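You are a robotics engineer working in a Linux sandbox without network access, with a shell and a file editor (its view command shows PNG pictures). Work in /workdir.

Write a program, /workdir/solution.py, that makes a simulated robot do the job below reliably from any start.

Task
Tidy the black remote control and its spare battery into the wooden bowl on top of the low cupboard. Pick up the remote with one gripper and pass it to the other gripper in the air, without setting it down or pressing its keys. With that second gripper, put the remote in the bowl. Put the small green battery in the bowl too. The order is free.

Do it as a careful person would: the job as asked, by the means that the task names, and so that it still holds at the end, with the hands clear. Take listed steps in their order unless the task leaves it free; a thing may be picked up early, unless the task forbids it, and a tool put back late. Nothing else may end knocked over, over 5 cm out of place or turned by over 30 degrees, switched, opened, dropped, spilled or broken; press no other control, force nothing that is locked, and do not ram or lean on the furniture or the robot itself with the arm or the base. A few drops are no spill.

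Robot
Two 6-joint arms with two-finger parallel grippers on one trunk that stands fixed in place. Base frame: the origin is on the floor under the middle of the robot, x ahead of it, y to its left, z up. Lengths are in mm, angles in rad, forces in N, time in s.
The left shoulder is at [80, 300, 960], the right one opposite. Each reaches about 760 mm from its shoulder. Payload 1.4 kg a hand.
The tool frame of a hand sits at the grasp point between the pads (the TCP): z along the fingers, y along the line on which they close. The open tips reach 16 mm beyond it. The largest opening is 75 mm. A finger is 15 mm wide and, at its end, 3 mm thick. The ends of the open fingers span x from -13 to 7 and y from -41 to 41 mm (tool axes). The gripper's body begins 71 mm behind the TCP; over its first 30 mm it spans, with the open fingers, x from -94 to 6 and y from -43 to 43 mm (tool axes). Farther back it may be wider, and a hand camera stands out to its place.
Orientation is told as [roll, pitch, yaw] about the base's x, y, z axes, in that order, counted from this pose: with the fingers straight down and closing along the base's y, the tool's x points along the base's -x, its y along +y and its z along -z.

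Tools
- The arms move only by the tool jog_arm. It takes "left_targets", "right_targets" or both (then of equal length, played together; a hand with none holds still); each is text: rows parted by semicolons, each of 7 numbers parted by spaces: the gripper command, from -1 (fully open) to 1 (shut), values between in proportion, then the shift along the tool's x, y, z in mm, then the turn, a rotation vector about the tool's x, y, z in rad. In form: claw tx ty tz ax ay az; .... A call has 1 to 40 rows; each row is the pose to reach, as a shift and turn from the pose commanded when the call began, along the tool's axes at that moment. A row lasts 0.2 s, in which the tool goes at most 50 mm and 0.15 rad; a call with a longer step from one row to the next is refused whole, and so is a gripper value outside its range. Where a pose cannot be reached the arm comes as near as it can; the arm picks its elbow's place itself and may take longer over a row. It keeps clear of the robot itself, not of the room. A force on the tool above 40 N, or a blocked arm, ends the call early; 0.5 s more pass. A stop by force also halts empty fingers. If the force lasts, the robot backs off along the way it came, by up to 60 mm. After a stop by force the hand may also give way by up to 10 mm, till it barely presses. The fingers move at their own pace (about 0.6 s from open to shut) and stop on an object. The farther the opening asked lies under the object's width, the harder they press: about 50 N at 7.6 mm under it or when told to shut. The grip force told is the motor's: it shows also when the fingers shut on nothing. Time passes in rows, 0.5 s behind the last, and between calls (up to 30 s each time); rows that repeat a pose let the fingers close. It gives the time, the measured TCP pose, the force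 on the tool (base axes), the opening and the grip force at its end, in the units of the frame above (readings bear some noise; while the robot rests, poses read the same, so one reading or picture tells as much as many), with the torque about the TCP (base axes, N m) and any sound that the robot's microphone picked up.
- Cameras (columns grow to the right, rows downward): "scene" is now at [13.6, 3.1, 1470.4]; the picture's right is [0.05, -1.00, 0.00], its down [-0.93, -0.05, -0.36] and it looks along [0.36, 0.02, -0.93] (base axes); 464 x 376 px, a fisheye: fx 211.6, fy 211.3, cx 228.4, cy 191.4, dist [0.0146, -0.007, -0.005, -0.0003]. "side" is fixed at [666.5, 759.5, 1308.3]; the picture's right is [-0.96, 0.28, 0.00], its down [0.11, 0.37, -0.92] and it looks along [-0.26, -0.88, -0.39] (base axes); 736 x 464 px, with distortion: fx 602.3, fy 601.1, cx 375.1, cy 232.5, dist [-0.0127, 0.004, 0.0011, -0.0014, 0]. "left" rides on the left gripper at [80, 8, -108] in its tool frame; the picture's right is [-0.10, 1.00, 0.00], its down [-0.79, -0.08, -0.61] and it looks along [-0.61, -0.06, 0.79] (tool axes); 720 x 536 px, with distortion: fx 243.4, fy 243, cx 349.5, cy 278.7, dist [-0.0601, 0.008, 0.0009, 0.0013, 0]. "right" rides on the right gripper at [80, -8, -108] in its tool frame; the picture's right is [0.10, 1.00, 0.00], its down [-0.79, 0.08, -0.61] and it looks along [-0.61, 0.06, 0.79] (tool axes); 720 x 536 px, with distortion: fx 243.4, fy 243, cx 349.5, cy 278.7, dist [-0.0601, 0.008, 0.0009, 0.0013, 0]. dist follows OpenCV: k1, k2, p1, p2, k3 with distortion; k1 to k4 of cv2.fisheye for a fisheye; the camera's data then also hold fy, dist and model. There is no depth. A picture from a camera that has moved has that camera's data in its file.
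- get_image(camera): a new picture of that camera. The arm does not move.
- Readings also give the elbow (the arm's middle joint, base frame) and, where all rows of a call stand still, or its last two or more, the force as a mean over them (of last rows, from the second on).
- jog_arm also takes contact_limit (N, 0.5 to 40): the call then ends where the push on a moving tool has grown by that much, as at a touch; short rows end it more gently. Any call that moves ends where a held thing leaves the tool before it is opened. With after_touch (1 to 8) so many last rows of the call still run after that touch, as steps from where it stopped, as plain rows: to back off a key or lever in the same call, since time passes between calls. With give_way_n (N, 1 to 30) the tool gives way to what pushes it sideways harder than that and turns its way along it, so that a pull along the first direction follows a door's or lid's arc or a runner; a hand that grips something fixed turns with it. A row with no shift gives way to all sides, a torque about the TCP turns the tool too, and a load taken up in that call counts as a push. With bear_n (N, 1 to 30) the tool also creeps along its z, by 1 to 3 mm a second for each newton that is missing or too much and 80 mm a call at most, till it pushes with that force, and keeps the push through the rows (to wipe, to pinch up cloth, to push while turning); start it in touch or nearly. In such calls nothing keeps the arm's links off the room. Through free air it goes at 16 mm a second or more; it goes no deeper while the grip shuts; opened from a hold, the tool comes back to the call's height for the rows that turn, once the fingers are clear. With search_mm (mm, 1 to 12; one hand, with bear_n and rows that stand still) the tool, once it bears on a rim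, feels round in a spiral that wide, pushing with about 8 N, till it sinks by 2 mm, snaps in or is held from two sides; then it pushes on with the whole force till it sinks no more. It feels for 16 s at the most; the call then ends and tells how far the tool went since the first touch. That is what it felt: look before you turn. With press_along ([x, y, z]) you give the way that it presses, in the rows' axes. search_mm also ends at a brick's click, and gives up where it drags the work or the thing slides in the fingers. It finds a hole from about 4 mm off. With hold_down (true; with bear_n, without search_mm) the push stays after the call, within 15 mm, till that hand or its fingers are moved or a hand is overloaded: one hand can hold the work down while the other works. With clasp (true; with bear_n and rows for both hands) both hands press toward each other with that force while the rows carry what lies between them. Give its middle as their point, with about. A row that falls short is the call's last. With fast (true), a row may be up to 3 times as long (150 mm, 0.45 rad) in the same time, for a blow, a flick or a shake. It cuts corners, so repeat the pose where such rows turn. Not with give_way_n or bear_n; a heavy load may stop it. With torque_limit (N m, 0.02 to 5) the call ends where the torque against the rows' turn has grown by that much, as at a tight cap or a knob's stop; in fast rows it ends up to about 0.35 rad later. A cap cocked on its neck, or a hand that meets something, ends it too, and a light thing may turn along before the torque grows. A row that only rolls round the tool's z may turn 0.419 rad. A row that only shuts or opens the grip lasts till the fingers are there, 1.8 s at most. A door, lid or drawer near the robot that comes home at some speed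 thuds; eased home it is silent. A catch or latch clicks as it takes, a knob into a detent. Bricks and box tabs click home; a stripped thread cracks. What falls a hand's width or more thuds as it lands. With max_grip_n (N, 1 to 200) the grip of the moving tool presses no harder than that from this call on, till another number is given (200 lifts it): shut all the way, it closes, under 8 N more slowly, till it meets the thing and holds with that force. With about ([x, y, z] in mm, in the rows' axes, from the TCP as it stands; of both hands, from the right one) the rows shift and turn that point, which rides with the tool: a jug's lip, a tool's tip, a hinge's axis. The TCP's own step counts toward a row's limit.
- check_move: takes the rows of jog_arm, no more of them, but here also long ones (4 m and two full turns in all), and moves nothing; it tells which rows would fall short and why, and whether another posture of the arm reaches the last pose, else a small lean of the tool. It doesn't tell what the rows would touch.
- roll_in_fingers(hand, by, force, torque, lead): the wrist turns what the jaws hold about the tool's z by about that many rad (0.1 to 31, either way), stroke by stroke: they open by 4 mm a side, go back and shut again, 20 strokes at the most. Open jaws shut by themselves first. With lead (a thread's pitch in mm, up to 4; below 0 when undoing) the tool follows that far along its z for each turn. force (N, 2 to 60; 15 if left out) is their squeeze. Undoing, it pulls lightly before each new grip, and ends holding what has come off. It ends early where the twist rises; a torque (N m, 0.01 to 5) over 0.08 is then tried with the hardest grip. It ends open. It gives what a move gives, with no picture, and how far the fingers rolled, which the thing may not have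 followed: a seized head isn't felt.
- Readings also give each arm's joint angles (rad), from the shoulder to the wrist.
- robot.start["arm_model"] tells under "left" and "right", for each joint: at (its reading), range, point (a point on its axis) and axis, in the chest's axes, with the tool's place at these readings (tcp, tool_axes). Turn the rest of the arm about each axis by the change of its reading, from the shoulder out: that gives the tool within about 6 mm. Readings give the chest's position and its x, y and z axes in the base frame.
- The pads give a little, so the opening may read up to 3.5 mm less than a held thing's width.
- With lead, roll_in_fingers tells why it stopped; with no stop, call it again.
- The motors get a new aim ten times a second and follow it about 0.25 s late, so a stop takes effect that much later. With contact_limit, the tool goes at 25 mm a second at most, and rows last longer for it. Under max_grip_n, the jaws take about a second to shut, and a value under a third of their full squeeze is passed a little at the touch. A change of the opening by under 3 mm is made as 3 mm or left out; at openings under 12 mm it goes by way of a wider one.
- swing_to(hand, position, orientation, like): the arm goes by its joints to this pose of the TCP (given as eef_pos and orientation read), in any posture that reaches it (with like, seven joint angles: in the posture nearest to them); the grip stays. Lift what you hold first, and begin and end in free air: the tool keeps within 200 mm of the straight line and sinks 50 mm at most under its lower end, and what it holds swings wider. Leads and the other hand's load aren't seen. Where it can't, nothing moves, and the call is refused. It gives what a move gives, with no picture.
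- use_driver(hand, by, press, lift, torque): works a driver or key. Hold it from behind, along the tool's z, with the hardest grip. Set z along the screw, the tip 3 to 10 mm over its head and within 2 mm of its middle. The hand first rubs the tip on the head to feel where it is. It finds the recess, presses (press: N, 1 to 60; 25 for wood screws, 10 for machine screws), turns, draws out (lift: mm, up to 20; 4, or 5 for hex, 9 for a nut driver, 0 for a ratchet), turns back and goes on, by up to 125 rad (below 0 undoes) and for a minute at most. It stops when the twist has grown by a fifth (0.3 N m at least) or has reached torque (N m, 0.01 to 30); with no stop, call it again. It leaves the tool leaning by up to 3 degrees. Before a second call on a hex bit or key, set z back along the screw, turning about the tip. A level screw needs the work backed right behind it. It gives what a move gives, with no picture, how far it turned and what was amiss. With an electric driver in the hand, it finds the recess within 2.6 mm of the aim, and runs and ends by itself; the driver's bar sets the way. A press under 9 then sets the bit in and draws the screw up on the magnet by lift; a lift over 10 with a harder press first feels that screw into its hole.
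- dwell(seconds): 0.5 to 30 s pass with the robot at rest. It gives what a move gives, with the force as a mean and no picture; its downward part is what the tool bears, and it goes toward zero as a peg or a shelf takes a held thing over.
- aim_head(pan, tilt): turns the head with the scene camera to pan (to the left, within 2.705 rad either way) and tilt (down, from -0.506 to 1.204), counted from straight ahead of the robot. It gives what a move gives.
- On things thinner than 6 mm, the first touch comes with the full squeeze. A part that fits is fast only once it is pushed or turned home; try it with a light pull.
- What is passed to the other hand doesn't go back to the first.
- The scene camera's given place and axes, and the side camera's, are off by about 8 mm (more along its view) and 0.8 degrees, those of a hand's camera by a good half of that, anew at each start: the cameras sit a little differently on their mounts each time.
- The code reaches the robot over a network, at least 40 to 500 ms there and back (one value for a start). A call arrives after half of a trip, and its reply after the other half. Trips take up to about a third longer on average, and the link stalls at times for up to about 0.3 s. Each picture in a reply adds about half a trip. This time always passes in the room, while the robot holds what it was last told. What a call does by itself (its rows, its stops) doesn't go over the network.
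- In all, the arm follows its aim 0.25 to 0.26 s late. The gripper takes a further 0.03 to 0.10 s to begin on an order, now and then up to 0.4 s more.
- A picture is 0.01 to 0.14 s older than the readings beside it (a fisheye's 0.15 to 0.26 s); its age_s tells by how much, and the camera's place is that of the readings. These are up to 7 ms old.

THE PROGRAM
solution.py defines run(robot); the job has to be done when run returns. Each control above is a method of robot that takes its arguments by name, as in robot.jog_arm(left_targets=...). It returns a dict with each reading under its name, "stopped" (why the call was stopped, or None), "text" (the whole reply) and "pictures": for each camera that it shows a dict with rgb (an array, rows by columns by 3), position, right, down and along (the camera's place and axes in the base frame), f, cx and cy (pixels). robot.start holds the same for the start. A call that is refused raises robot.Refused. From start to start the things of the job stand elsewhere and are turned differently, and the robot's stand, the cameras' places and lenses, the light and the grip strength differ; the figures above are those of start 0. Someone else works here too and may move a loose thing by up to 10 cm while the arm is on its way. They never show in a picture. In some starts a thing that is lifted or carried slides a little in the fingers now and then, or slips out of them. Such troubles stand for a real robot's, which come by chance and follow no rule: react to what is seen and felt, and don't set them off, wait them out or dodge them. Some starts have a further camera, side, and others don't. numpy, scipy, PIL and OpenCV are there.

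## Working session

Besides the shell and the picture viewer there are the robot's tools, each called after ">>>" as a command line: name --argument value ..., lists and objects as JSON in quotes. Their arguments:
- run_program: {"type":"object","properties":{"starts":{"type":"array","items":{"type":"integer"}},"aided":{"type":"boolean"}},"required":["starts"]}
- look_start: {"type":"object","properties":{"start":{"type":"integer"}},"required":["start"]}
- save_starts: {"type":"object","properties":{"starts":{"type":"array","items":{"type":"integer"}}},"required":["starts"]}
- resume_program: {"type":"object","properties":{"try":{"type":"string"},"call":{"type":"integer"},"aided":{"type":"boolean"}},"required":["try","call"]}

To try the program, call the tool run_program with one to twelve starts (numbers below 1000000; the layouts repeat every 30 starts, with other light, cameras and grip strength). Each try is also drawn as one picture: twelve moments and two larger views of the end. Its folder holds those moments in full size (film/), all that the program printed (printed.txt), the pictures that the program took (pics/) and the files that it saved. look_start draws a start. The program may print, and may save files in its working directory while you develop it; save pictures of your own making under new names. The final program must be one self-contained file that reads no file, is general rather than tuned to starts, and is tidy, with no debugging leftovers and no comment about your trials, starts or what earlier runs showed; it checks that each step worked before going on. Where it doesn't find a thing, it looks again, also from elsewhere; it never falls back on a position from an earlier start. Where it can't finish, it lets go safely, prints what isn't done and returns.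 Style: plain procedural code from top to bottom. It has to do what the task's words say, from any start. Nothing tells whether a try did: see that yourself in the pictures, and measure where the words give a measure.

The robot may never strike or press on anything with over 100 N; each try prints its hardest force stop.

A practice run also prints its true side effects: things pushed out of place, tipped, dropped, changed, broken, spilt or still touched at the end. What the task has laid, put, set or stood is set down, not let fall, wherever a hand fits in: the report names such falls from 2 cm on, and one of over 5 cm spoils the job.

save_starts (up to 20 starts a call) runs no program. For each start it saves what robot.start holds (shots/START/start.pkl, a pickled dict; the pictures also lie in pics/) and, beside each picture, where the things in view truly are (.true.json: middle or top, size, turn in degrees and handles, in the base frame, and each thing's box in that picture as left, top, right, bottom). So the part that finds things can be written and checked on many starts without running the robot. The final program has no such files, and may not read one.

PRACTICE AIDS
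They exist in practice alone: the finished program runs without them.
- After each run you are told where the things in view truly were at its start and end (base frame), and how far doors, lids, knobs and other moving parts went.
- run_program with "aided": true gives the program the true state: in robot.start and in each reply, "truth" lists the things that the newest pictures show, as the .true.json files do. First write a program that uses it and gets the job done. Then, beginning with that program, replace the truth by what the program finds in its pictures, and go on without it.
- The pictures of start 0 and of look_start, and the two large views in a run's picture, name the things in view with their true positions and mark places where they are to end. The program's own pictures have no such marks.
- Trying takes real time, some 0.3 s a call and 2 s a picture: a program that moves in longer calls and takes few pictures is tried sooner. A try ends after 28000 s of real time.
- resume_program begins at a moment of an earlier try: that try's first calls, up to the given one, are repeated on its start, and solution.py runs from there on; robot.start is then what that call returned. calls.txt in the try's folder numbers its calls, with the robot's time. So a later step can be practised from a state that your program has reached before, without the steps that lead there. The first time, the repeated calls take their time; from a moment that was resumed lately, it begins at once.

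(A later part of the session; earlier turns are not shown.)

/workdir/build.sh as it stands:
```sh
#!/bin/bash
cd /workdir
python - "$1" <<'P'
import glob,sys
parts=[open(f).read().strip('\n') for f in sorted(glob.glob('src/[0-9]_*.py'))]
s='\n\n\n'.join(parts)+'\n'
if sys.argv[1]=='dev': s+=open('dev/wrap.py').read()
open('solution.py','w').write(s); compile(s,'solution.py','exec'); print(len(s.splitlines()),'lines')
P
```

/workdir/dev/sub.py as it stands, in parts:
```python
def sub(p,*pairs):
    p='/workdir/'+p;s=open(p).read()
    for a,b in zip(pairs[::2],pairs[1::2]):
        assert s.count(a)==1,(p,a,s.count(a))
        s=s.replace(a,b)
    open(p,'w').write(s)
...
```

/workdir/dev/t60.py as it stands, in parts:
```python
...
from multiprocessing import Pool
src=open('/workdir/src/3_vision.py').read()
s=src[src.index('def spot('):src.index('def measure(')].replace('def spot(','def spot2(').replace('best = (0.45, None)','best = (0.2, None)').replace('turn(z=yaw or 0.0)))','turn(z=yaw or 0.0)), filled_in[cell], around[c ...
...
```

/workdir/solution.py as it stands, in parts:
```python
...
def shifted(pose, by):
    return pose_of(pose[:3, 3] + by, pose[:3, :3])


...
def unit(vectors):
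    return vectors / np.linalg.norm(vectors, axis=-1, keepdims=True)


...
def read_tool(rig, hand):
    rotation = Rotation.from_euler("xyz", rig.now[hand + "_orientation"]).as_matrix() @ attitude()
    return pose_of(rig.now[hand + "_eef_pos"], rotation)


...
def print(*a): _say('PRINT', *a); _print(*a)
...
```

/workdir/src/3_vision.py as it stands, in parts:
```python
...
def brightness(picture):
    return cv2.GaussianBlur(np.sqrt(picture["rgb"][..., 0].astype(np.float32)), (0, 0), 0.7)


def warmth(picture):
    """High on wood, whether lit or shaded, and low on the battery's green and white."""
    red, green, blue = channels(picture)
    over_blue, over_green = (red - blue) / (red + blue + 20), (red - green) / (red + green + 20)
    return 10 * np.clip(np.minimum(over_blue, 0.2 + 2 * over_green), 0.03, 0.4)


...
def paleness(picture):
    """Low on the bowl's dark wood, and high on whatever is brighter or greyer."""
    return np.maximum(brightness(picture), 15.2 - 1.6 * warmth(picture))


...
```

```bash
cd /workdir/dev; cat > e85.py <<'E'
from sub import *
sub('src/3_vision.py','''    """Low on the bowl's dark wood, and high on whatever is brighter or greyer."""
    return np.maximum(brightness(picture), 15.2 - 1.6 * warmth(picture))
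''','''    """Low on the bowl's dark wood, even where its thin rim gleams, and high on whatever is brighter or greyer."""
    rim = cv2.getStructuringElement(cv2.MORPH_ELLIPSE, (3, 3) if picture["model"] == "fisheye" else (15, 15))
    return cv2.morphologyEx(np.maximum(brightness(picture), 15.2 - 1.6 * warmth(picture)), cv2.MORPH_OPEN, rim)
''')
E
python e85.py; cat t20.py | head -30; cat t74.py | head -30; cat fault.py
```

```text
from lib import *
from multiprocessing import Pool
def one(s):
    d,th=kin.load(s);rig=fake(d);o=[]
    for h in HANDS: calibrate(rig,h,d['pictures'][h])
    q=min(rig.mount_quality.values())
    for h in HANDS: rig.mount_quality[h]=9
    for cam in ('scene','right','left'):
        v=look(rig,cam)
        for n in NAMES:
            G=true_pose(th[NAMES[n]],n);P=CORNERS[n] if n=='bowl' else BODY[n]
            u,ok=pixels(v.picture,placed(inverse(v.pose)@G,P));vis=(ok&(sample(v.hidden,u)<.5)).mean()
            T=locate(v,n,by_hand=cam!='scene')
            e=None if T is None else err(T,G)
            bad=e is not None and (np.hypot(*e[:2])>(45 if cam=='scene' else 60) or (n!='bowl' and abs(e[3])>15))
            o.append((s,cam,n,vis,e,bad,np.linalg.norm(G[:3,3]-v.pose[:3,3])))
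    return o
if __name__=='__main__':
    R=sum(Pool(2).map(one,kin.SS),[])
    for cam in ('scene','right','left'):
        for n in NAMES:
            A=[r for r in R if r[1]==cam and r[2]==n];V=[r for r in A if r[3]>.9]
            print(cam,n,'visible',len(V),'missed',[(r[0],int(r[6])) for r in V if r[4] is None],'wrong',[(r[0],round(r[3],1).item(),r[4][[0,1,3]].round().astype(int).tolist()) for r in A if r[5]])
from lib import *
from multiprocessing import Pool
LAY=pickle.load(open('lay.pkl','rb'))
MOUNT={'left':pose_of([80,8,-108]),'right':pose_of([80,-8,-108])}
r=np.random.default_rng(0); cases=[]
while len(cases)<40:
    L=LAY[r.integers(30)]; a=r.uniform(0,2*np.pi); b=L['bowl'][:3,3]+r.uniform(55,100)*np.array([np.cos(a),np.sin(a),0])
    if np.linalg.norm((b-L['battery'][:3,3])[:2])<128: cases.append((L,b))
def job(c):
    L,b=c
    rig=SimpleNamespace(seen=dict(L,bowl=pose_of(b)),in_hand={},now={},mount=MOUNT,setbacks=0)
    d=from_bowl(rig,L['battery'])
    g=[plan_grip(rig,h,'battery')[1] is not None for h in HANDS]
    t=time.time(); s=[plan_sweep(rig,h,'battery') for h in HANDS]; t=time.time()-t
    i=int(s[1][0]<s[0][0]); end=np.nan; ex=[0]*5
    if s[i][1] is not None:
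        first,last=L['battery']@[s[i][1],s[i][2]]; end=np.linalg.norm((L['battery'][:3,3]+(last-first)[:3,3]-21*unit((last-first)[:3,3])-b)[:2]); T=first; ex=[np.linalg.norm((last-first)[:3,3]),np.degrees(np.arccos(-T[2,2])),min(bowl_clearance(placed(T,hand_cloud(0)),b) for T in straight(first,last,10)+straight(first,raised(HANDS[i],hover(first,135),0),10)+straight(last,raised(HANDS[i],hover(last,80),0),10)),sight(rig,HANDS[i],hover(first,38),'battery'),t]
    place=rig.seen['battery'][:3,3]-0.3*from_bowl(rig,rig.seen['battery'])
    v=[sight(rig,h,plan_overview(rig,h,'battery',place),'battery') for h in HANDS]
    return [np.linalg.norm(d),np.degrees(np.arctan2(d[1],d[0])),*L['battery'][:2,3],*g,min(s[0][0],99),min(s[1][0],99),end,*v,*ex]
R=np.array(Pool(2).map(job,cases),float); print('r ang x y gripL gripR sweepL sweepR end sightL sightR len lean room sight t'); print(R[np.argsort(R[:,0])].round().astype(int).clip(-999))

# ======================= development: injected faults, chosen by where the remote lies
_FAULT = {439: 'drop_bowl', 567: 'drop_bowl', 495: 'drop_battery', 448: 'drop_battery_bowl'}
def _fault():
    if not hasattr(_S, 'fault'):
        x = _S.truth['remote']['centre'][0]
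        _S.fault = next((v for k, v in _FAULT.items() if abs(k - x) < 1.5), None); _say('FAULT', _S.fault); _S.once = True
    return _S.fault
_locate0 = locate
def locate(view, name, before=None, by_hand=False):
    if not by_hand and (_fault() == 'blind_all' or _fault() == 'blind_things' and name != 'bowl'): return None
    return _locate0(view, name, before, by_hand)
_lay0 = lay_in_bowl
def lay_in_bowl(rig, hand, name):
    if name == 'remote' and _fault() == 'no_bowl': raise Setback('injected')
    if name == 'remote' and _fault() == 'drop_taker' and _S.once:
        _S.once = False; set_opening(rig, hand, 60); set_opening(rig, hand, 0)
    if name == 'battery' and _fault() == 'drop_battery' and _S.once:
        _S.once = False; set_opening(rig, hand, 30); set_opening(rig, hand, 0)
    return _lay0(rig, hand, name)
_gauge0 = gauge_remote
def gauge_remote(rig, hand):
    r = _gauge0(rig, hand)
    if _fault() == 'drop_bowl' and _S.once:
        _S.once = False; set_opening(rig, hand, 60); set_opening(rig, hand, 0)
    return r
_follow0 = follow
def follow(rig, hand, name, and_bowl=False):
    r = _follow0(rig, hand, name, and_bowl)
    if _fault() == 'drop_battery_bowl' and _S.once and rig.held[hand] == 'battery':
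        _S.once = False; set_opening(rig, hand, 30); set_opening(rig, hand, 0)
    return r
```

```bash
cd /workdir; (cd dev; OMP_NUM_THREADS=1 python t20.py); ./build.sh dev; cat >> solution.py <<'E'

_follow0 = follow
def follow(rig, hand, name, and_bowl=False):
    r = _follow0(rig, hand, name, and_bowl)
    if rig.held[hand] == 'remote':
        far = unit(read_tool(rig, hand)[:3, :3] @ rig.in_hand[hand][:3, 3] * [1, 1, 0])
        rig.seen['bowl'] = shifted(rig.seen['bowl'], 20 * far)
    return r
E
```

```text
scene remote visible 34 missed [] wrong []
scene battery visible 69 missed [] wrong []
scene bowl visible 37 missed [] wrong []
right remote visible 7 missed [] wrong [(13, 0.3, [135, 620, -9]), (43, 0.3, [107, 594, -3])]
right battery visible 48 missed [(3, 534), (33, 533), (56, 474), (63, 541)] wrong [(11, 0.7, [56, 30, -2]), (41, 0.2, [63, 20, -2])]
right bowl visible 0 missed [] wrong []
left remote visible 23 missed [(0, 696), (12, 622), (20, 643), (23, 722), (30, 696), (33, 471), (42, 622), (50, 650), (53, 723), (60, 699), (63, 463)] wrong [(7, 0.0, [-124, 471, -72]), (10, 1.0, [-86, 17, -4]), (28, 0.0, [-99, 583, 5]), (32, 0.0, [-164, 574, -14]), (34, 0.5, [118, 632, -36]), (40, 1.0, [-86, 11, -3]), (62, 0.0, [-165, 572, -14]), (70, 1.0, [-81, 11, 7])]
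left battery visible 54 missed [(0, 509), (2, 548), (7, 447), (10, 540), (13, 405), (19, 539), (21, 309), (22, 496), (25, 296), (28, 328), (32, 547), (35, 472), (36, 448), (37, 449), (38, 479), (40, 543), (43, 406), (49, 534), (51, 298), (52, 504), (54, 425), (55, 292), (58, 335), (60, 512), (62, 555), (65, 467), (66, 446), (67, 437)] wrong [(34, 1.0, [26, -17, -21]), (46, 0.5, [3, 12, -17])]
left bowl visible 0 missed [] wrong [(32, 0.5, [-56, 61, 0])]
1395 lines
```

>>> run_program --starts '[1008,137]' --aided true

```text
start 1008: the program ran to its end; ended at 140 s after 75 calls; force stops 0; side effects: none; picture: runs/035_start1008/film.png
truly, at the start (base frame, mm): remote control middle [495.0, -276.0, 809.0], turned 27.0 degrees; wooden salad bowl middle [551.0, 134.0, 855.0], turned 83.0 degrees; rechargeable battery middle [428.0, -45.0, 807.0], turned -118.0 degrees; remote control channel key middle [480.0, -248.0, 820.0], slid to -0.0 (shut 0.0, open 2.0); remote control volume up key middle [496.0, -278.0, 820.0], slid to -0.0 (shut 0.0, open 2.0); remote control volume down key middle [512.0, -308.0, 820.0], slid to -0.0 (shut 0.0, open 2.0); left games cupboard drawer middle [493.0, 325.0, 671.0], slid to 0.0 (shut 0.0, open 300.0); slate coaster middle [633.0, 333.0, 809.0], turned -93.0 degrees; slate coaster middle [632.0, 336.0, 803.0], turned -90.0 degrees; right games cupboard drawer middle [493.0, -125.0, 671.0], slid to 0.0 (shut 0.0, open 300.0); film disc middle [685.0, 445.0, 801.0], turned -180.0 degrees
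truly, at the end (base frame, mm): remote control middle [551.0, 134.0, 883.0], turned -55.0 degrees; wooden salad bowl middle [551.0, 134.0, 855.0], turned 83.0 degrees; rechargeable battery middle [578.0, 142.0, 815.0], turned -172.0 degrees; remote control volume down key middle [522.0, 113.0, 895.0], slid to -0.0 (shut 0.0, open 2.0); remote control volume up key middle [549.0, 133.0, 895.0], slid to -0.0 (shut 0.0, open 2.0); left games cupboard drawer middle [493.0, 325.0, 671.0], slid to 0.0 (shut 0.0, open 300.0); remote control channel key middle [577.0, 152.0, 894.0], slid to -0.0 (shut 0.0, open 2.0); slate coaster middle [633.0, 333.0, 809.0], turned -93.0 degrees; slate coaster middle [632.0, 336.0, 803.0], turned -90.0 degrees; remote control power key middle [605.0, 171.0, 893.0], slid to -0.0 (shut 0.0, open 2.0); film disc middle [685.0, 445.0, 801.0], turned -180.0 degrees
truly, parts that move: remote control channel key slides from 0 (shut) to 2 (open) mm: -0 at the start, -0 to -0 on the way, -0 at the end; remote control volume up key slides from 0 (shut) to 2 (open) mm: -0 at the start, -0 to -0 on the way, -0 at the end; remote control volume down key slides from 0 (shut) to 2 (open) mm: -0 at the start, -0 to -0 on the way, -0 at the end; left games cupboard drawer slides from 0 (shut) to 300 (open) mm: 0 at the start, 0 to 0 on the way, 0 at the end; right games cupboard drawer slides from 0 (shut) to 300 (open) mm: 0 at the start, 0 to 0 on the way, 0 at the end; remote control power key slides from 0 (shut) to 2 (open) mm: -0 at the start, -0 to -0 on the way, -0 at the end; lounge blind slat 29 turns from -75 (shut) to 75 (open) degrees: -22 at the start, -22 to -22 on the way, -22 at the end; lounge blind slat 28 turns from -75 (shut) to 75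 (open) degrees: -22 at the start, -22 to -22 on the way, -22 at the end
The remote is in the bowl.
The battery is in the bowl.

start 137: the program ran to its end; ended at 140 s after 81 calls; force stops 0; side effects: none; picture: runs/035_start137/film.png
truly, at the start (base frame, mm): remote control middle [521.0, -279.0, 809.0], turned -166.0 degrees; wooden salad bowl middle [520.0, 211.0, 855.0], turned -89.0 degrees; rechargeable battery middle [497.0, 7.0, 807.0], turned -126.0 degrees; remote control volume up key middle [521.0, -277.0, 820.0], slid to -0.0 (shut 0.0, open 2.0); remote control volume down key middle [513.0, -244.0, 820.0], slid to -0.0 (shut 0.0, open 2.0); remote control channel key middle [529.0, -310.0, 820.0], slid to -0.0 (shut 0.0, open 2.0); remote control power key middle [537.0, -343.0, 820.0], slid to -0.0 (shut 0.0, open 2.0); left games cupboard drawer middle [493.0, 325.0, 671.0], slid to 0.0 (shut 0.0, open 300.0); right games cupboard drawer middle [493.0, -125.0, 671.0], slid to 0.0 (shut 0.0, open 300.0); slate coaster middle [594.0, 398.0, 809.0], turned -93.0 degrees
truly, at the end (base frame, mm): remote control middle [460.0, 182.0, 882.0], turned 80.0 degrees; wooden salad bowl middle [463.0, 181.0, 855.0], turned -88.0 degrees; rechargeable battery middle [491.0, 182.0, 815.0], turned 4.0 degrees; remote control power key middle [397.0, 194.0, 900.0], slid to -0.0 (shut 0.0, open 2.0); remote control channel key middle [430.0, 188.0, 897.0], slid to -0.0 (shut 0.0, open 2.0); remote control volume up key middle [463.0, 182.0, 893.0], slid to -0.0 (shut 0.0, open 2.0); remote control volume down key middle [497.0, 175.0, 889.0], slid to -0.0 (shut 0.0, open 2.0); slate coaster middle [594.0, 398.0, 809.0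], turned -93.0 degrees; slate coaster middle [593.0, 401.0, 803.0], turned -90.0 degrees; left games cupboard drawer middle [493.0, 325.0, 671.0], slid to 0.0 (shut 0.0, open 300.0); film disc middle [646.0, 511.0, 801.0], turned -180.0 degrees
truly, parts that move: remote control volume up key slides from 0 (shut) to 2 (open) mm: -0 at the start, -0 to -0 on the way, -0 at the end; remote control volume down key slides from 0 (shut) to 2 (open) mm: -0 at the start, -0 to -0 on the way, -0 at the end; remote control channel key slides from 0 (shut) to 2 (open) mm: -0 at the start, -0 to -0 on the way, -0 at the end; remote control power key slides from 0 (shut) to 2 (open) mm: -0 at the start, -0 to -0 on the way, -0 at the end; left games cupboard drawer slides from 0 (shut) to 300 (open) mm: 0 at the start, 0 to 0 on the way, 0 at the end; right games cupboard drawer slides from 0 (shut) to 300 (open) mm: 0 at the start, 0 to 0 on the way, 0 at the end; lounge blind slat 29 turns from -75 (shut) to 75 (open) degrees: -22 at the start, -22 to -22 on the way, -22 at the end
The remote is in the bowl.
The battery is in the bowl.
```

```bash
cd /workdir; for s in 1008 137; do sed -n '/LAY_IN_BOWL left remote/,/in_bowl/p' runs/035_start$s/trace.txt | cut -c1-140; done
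```

```text
#63 113s LAY_IN_BOWL left remote
#64 121s     move left (493 102 981 y36 p-19.3 r-2.5) err [-2.5 -2.3 -4.5] 1.0deg F [-0.5 -0.6 -2.2] gap 47.5
#65 121s   measure remote (539 135 982 y37 p2.0 r-1.2) found 0.42 true [534, 137, 986] y35 t3
#66 121s   measure bowl (558 127 912 y0 p-5.9 r-1.5) found 0.58 true [551, 134, 855] y173 t0
#66 121s   measure bowl (555 127 917 y-0 p-0.4 r-5.1) found 0.62 true [551, 134, 855] y173 t0
#67 124s     move left (520 103 975 y37 p-14.6 r-9.1) err [-1.9  0.1 -6.4] 0.9deg F [-3.8  1.8 -2.8] gap 47.5
#68 126s     move left (530 106 904 y37 p-15.8 r-6.7) err [8.6 3.1 8.6] 3.0deg F [-1.9  0.1  1.4] gap 47.5
#69 128s     move left (516 91 987 y37 p-15.0 r-10.7) err [ 6.1 -4.5  5.7] 2.3deg F [-8.   5.1 -6.4] gap 47.5
#70 131s     move left (508 97 883 y36 p-12.1 r-4.7) err [ -2.3   1.6 -12. ] 1.4deg F [ 8.7 -4.1  0. ] gap 47.5
#70 131s LET_GO left
#71 132s     open left 64 gap 64.5 force 0.1 z 883
#72 134s     move left (508 98 983 y37 p-14.7 r-9.2) err [ 1.   0.5 -5.6] 0.7deg F [ 4.9 -1.9  1.2] gap 64.5
#73 135s     open left 75 gap 74.5 force 0.2 z 984
#74 135s   measure bowl (572 134 912 y0 p-2.3 r-3.2) found 0.62 true [551, 134, 855] y173 t0
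#74 135s   measure bowl (555 125 919 y0 p-2.9 r-1.8) found 0.74 true [551, 134, 855] y173 t0
#74 135s   in_bowl remote True true [551, 134, 883] y35 t2
#69 117s LAY_IN_BOWL left remote
#70 122s     move left (410 200 983 y-11 p-18.0 r-2.1) err [-4.2  1.5 -3.6] 1.3deg F [ 7.4 -3.1  1. ] gap 47.6
#71 122s   measure remote (464 189 977 y-11 p7.3 r-1.4) found 0.49 true [460, 191, 976] y169 t9
#72 122s   measure bowl (465 177 916 y0 p-1.2 r-0.2) found 0.92 true [463, 180, 855] y2 t0
#72 122s   measure bowl (465 177 916 y0 p-1.3 r-0.2) found 0.92 true [463, 180, 855] y2 t0
#73 124s     move left (427 185 982 y-10 p-20.8 r-2.2) err [-0.3  0.2 -1. ] 0.4deg F [-4.   2.1 -1.5] gap 47.6
#74 127s     move left (452 180 905 y-10 p-27.5 r-2.4) err [24.9 -5.3 14.7] 6.5deg F [ 1.  -0.3  4. ] gap 47.6
#75 129s     move left (409 188 979 y-10 p-19.7 r-2.8) err [-4.4 -0.2 -4.4] 1.4deg F [-4.   1.1 -4.4] gap 47.6
#76 131s     move left (410 189 887 y-10 p-19.7 r-2.3) err [-3.6  1.2 -3.7] 1.4deg F [ 1.8 -1.6  3.5] gap 47.6
#76 131s LET_GO left
#77 132s     open left 65 gap 64.4 force 0.1 z 887
#78 134s     move left (411 189 1000 y-10 p-19.7 r-2.4) err [0.8 0.4 0.4] 0.0deg F [-4.3  0.9 -2.3] gap 64.4
#79 136s     open left 75 gap 75.0 force 0.0 z 1000
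#80 136s   measure bowl (464 176 916 y0 p-1.1 r-0.4) found 0.91 true [463, 181, 855] y2 t0
#80 136s   measure bowl (464 176 916 y0 p-1.1 r-0.4) found 0.91 true [463, 181, 855] y2 t0
#80 136s   in_bowl remote True true [460, 182, 882] y170 t6
```

```bash
cd /workdir; ./build.sh dev; head -3 runs/025_start1007/calls.txt; grep -c . runs/025_start1007/calls.txt; head -5 runs/025_start1007/trace.txt | cut -c1-120
```

```text
1395 lines
1 2.5 s jog_arm
2 4.3 s jog_arm
3 5.2 s swing_to
544
#0 605s   calibrate left 0.05 [  80.8   -0.4 -118.2]
#0 605s   calibrate right 0.86 [  78.1   -1.7 -105.4]
#0 605s RECOVER
#1 607s     move left (308 400 990 y20 p-7.8 r-0.1) err [-0.9 -0.6 -0.3] 0.2deg F [ 0.4  0.7 -0.9] gap 74.9
#2 608s     move right (308 -399 995 y-20 p-7.7 r0.3) err [0.2 0.1 3.4] 0.1deg F [-2.7  2.3 -2.5] gap 74.9
```

>>> resume_program --try "021_start1007" --call 399 --aided true

```text
start 1007: the program ran to its end; ended at 776 s after 96 calls; force stops 0; side effects: none; picture: runs/036_start1007/film.png
truly, at the start (base frame, mm): remote control middle [521.0, -279.0, 809.0], turned -166.0 degrees; wooden salad bowl middle [520.0, 211.0, 855.0], turned -89.0 degrees; rechargeable battery middle [497.0, 7.0, 807.0], turned -126.0 degrees; remote control volume up key middle [521.0, -277.0, 820.0], slid to -0.0 (shut 0.0, open 2.0); remote control volume down key middle [513.0, -244.0, 820.0], slid to -0.0 (shut 0.0, open 2.0); remote control channel key middle [529.0, -310.0, 820.0], slid to -0.0 (shut 0.0, open 2.0); remote control power key middle [537.0, -343.0, 820.0], slid to -0.0 (shut 0.0, open 2.0); left games cupboard drawer middle [493.0, 325.0, 671.0], slid to 0.0 (shut 0.0, open 300.0); right games cupboard drawer middle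 [493.0, -125.0, 671.0], slid to 0.0 (shut 0.0, open 300.0); slate coaster middle [594.0, 398.0, 809.0], turned -93.0 degrees; slate coaster middle [593.0, 401.0, 803.0], turned -90.0 degrees; film disc middle [646.0, 511.0, 801.0], turned -180.0 degrees
truly, at the end (base frame, mm): remote control middle [493.0, 115.0, 881.0], turned 120.0 degrees; wooden salad bowl middle [496.0, 115.0, 855.0], turned -90.0 degrees; rechargeable battery middle [493.0, 124.0, 815.0], turned -163.0 degrees; slate coaster middle [594.0, 398.0, 809.0], turned -93.0 degrees; slate coaster middle [593.0, 401.0, 803.0], turned -90.0 degrees; remote control channel key middle [467.0, 99.0, 896.0], slid to -0.0 (shut 0.0, open 2.0); remote control volume up key middle [496.0, 116.0, 892.0], slid to -0.0 (shut 0.0, open 2.0); remote control power key middle [438.0, 82.0, 900.0], slid to -0.0 (shut 0.0, open 2.0); remote control volume down key middle [525.0, 134.0, 889.0], slid to -0.0 (shut 0.0, open 2.0); left games cupboard drawer middle [493.0, 325.0, 671.0], slid to 0.0 (shut 0.0, open 300.0); film disc middle [646.0, 511.0, 801.0], turned -180.0 degrees
truly, parts that move: remote control volume up key slides from 0 (shut) to 2 (open) mm: -0 at the start, -0 to -0 on the way, -0 at the end; remote control volume down key slides from 0 (shut) to 2 (open) mm: -0 at the start, -0 to -0 on the way, -0 at the end; remote control channel key slides from 0 (shut) to 2 (open) mm: -0 at the start, -0 to -0 on the way, -0 at the end; remote control power key slides from 0 (shut) to 2 (open) mm: -0 at the start, -0 to -0 on the way, -0 at the end; left games cupboard drawer slides from 0 (shut) to 300 (open) mm: 0 at the start, 0 to 0 on the way, 0 at the end; right games cupboard drawer slides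 from 0 (shut) to 300 (open) mm: 0 at the start, 0 to 0 on the way, 0 at the end; lounge blind slat 28 turns from -75 (shut) to 75 (open) degrees: -22 at the start, -22 to -22 on the way, -22 at the end; lounge blind slat 27 turns from -75 (shut) to 75 (open) degrees: -22 at the start, -22 to -22 on the way, -22 at the end
The remote is in the bowl.
The battery is in the bowl.
```

```bash
cd /workdir; grep -E "FETCH|PICK|SWEEP|SET_DOWN|PASS|LAY|PRINT|RECOVER|STOPPED" runs/036_start1007/trace.txt | cut -c1-90 | tr '\n' ';'; echo; grep -A18 "SWEEP" runs/036_start1007/trace.txt | cut -c1-135 | head -24
```

```text
#0 605s RECOVER;#5 610s FETCH right battery;#9 620s SWEEP right battery;#24 648s FETCH left battery;#28 654s PICK left battery;#43 674s LAY_IN_BOWL left battery;#52 693s FETCH right remote;#55 696s PICK right remote;#67 712s PASS_REMOTE;#72 730s PASS_REMOTE;#84 754s LAY_IN_BOWL left remote;#94 776s PRINT The remote is in the bowl.;#94 776s PRINT The battery is in the bowl.;
#9 620s SWEEP right battery
#10 624s     open right 0 gap 0.0 force 37.7 z 998
#11 627s     move right (531 -38 933 y9 p-14.2 r50.6) err [ 0.8 -0.3 -1.5] 0.5deg F [8.2 1.  2.3] gap 0.0
#12 629s     move right (529 5 845 y10 p-12.1 r50.6) err [-2.2 -0.1 -2.2] 0.7deg F [-6.9 -3.   0.2] gap 0.0
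#13 629s   measure battery (497 14 807 y146 p0.0 r-0.0) found 1.00 true [497, 7, 807] y-36 t0
#13 629s   measure battery (497 14 808 y146 p0.0 r-0.0) found 1.00 true [497, 7, 807] y-36 t0
#14 631s     move right (521 21 821 y11 p-11.9 r50.5) err [-2.1 -1.  -2.6] 0.9deg F [-3.2 -1.1  1.1] gap 0.0
#15 632s     move right (524 21 817 y11 p-12.9 r50.4) err [ 0.8 -0.9 -0.2] 0.2deg F [-5.6 -2.8  2.2] gap 0.0
#16 633s     move right (524 22 815 y10 p-13.1 r51.9) err [ 0.7 -0.4  3.8] 1.4deg F [-6.6 -2.8  2.2] gap 0.0
#17 634s     move right (524 22 815 y11 p-12.7 r51.7) err [ 0.8 -0.1  9.4] 1.2deg F [-7.7 -4.6  3.7] gap 0.0
#18 640s     move right (434 -50 814 y11 p-13.0 r51.4) err [ 1.4 -0.5 -2.1] 0.4deg F [ 4.4  2.3 -1.8] gap 0.0
#19 640s     move right (440 -45 816 y11 p-13.2 r51.3) err [-0.   0.6  1.9] 0.2deg F [-3.9 -2.1  2.2] gap 0.0
#20 642s     move right (441 -80 886 y11 p-13.0 r51.2) err [ 0.5 -0.2 -1.8] 0.2deg F [-0.8  0.1 -2.7] gap 0.0
#21 645s     move right (309 -400 990 y-20 p-7.8 r-0.2) err [-0.9  0.5  0.1] 0.4deg F [5.1 0.1 1.5] gap 0.0
#24 648s   measure battery (412 -57 807 y138 p-0.0 r0.0) found 1.00 true [413, -55, 807] y-42 t12
#24 648s FETCH left battery
#25 650s     open left 75 gap 74.9 force 0.0 z 991
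#27 654s     move left (381 41 1001 y-39 p-9.8 r0.1) err [ 0.1 -0.1  0.7] 0.3deg F [-8.2  7.9 -5.7] gap 74.9
#28 654s   calibrate left 0.93 [  83.5    8.  -106.1]
```

```bash
cd /workdir; ./build.sh final; awk 'length>118 {print FNR": "length}' solution.py; python - <<'E'
import ast,re
s=open('/workdir/solution.py').read(); t=ast.parse(s)
names=[]
for n in t.body:
    if isinstance(n,(ast.FunctionDef,ast.ClassDef)): names.append(n.name)
    elif isinstance(n,ast.Assign):
        for x in n.targets: names+=[y.id for y in ast.walk(x) if isinstance(y,ast.Name)]
    elif isinstance(n,(ast.Import,ast.ImportFrom)): names+=[a.asname or a.name for a in n.names]
loads={n.id for n in ast.walk(t) if isinstance(n,ast.Name) and isinstance(n.ctx,ast.Load)}
print('unused top-level',[n for n in names if n not in loads])
for f in ast.walk(t):
    if isinstance(f,ast.FunctionDef):
        L={n.id for n in ast.walk(f) if isinstance(n,ast.Name) and isinstance(n.ctx,ast.Load)}
        S={n.id for n in ast.walk(f) if isinstance(n,ast.Name) and isinstance(n.ctx,ast.Store)}|{a.arg for a in f.args.args}
        u=S-L-{'_'}
        if u: print(f.name,u)
print([l for l in s.splitlines() if re.search(r'truth|open\(|pickle|imwrite|debug|TODO|sleep',l)])
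E
```

```text
1325 lines
unused top-level ['run']
[]
```

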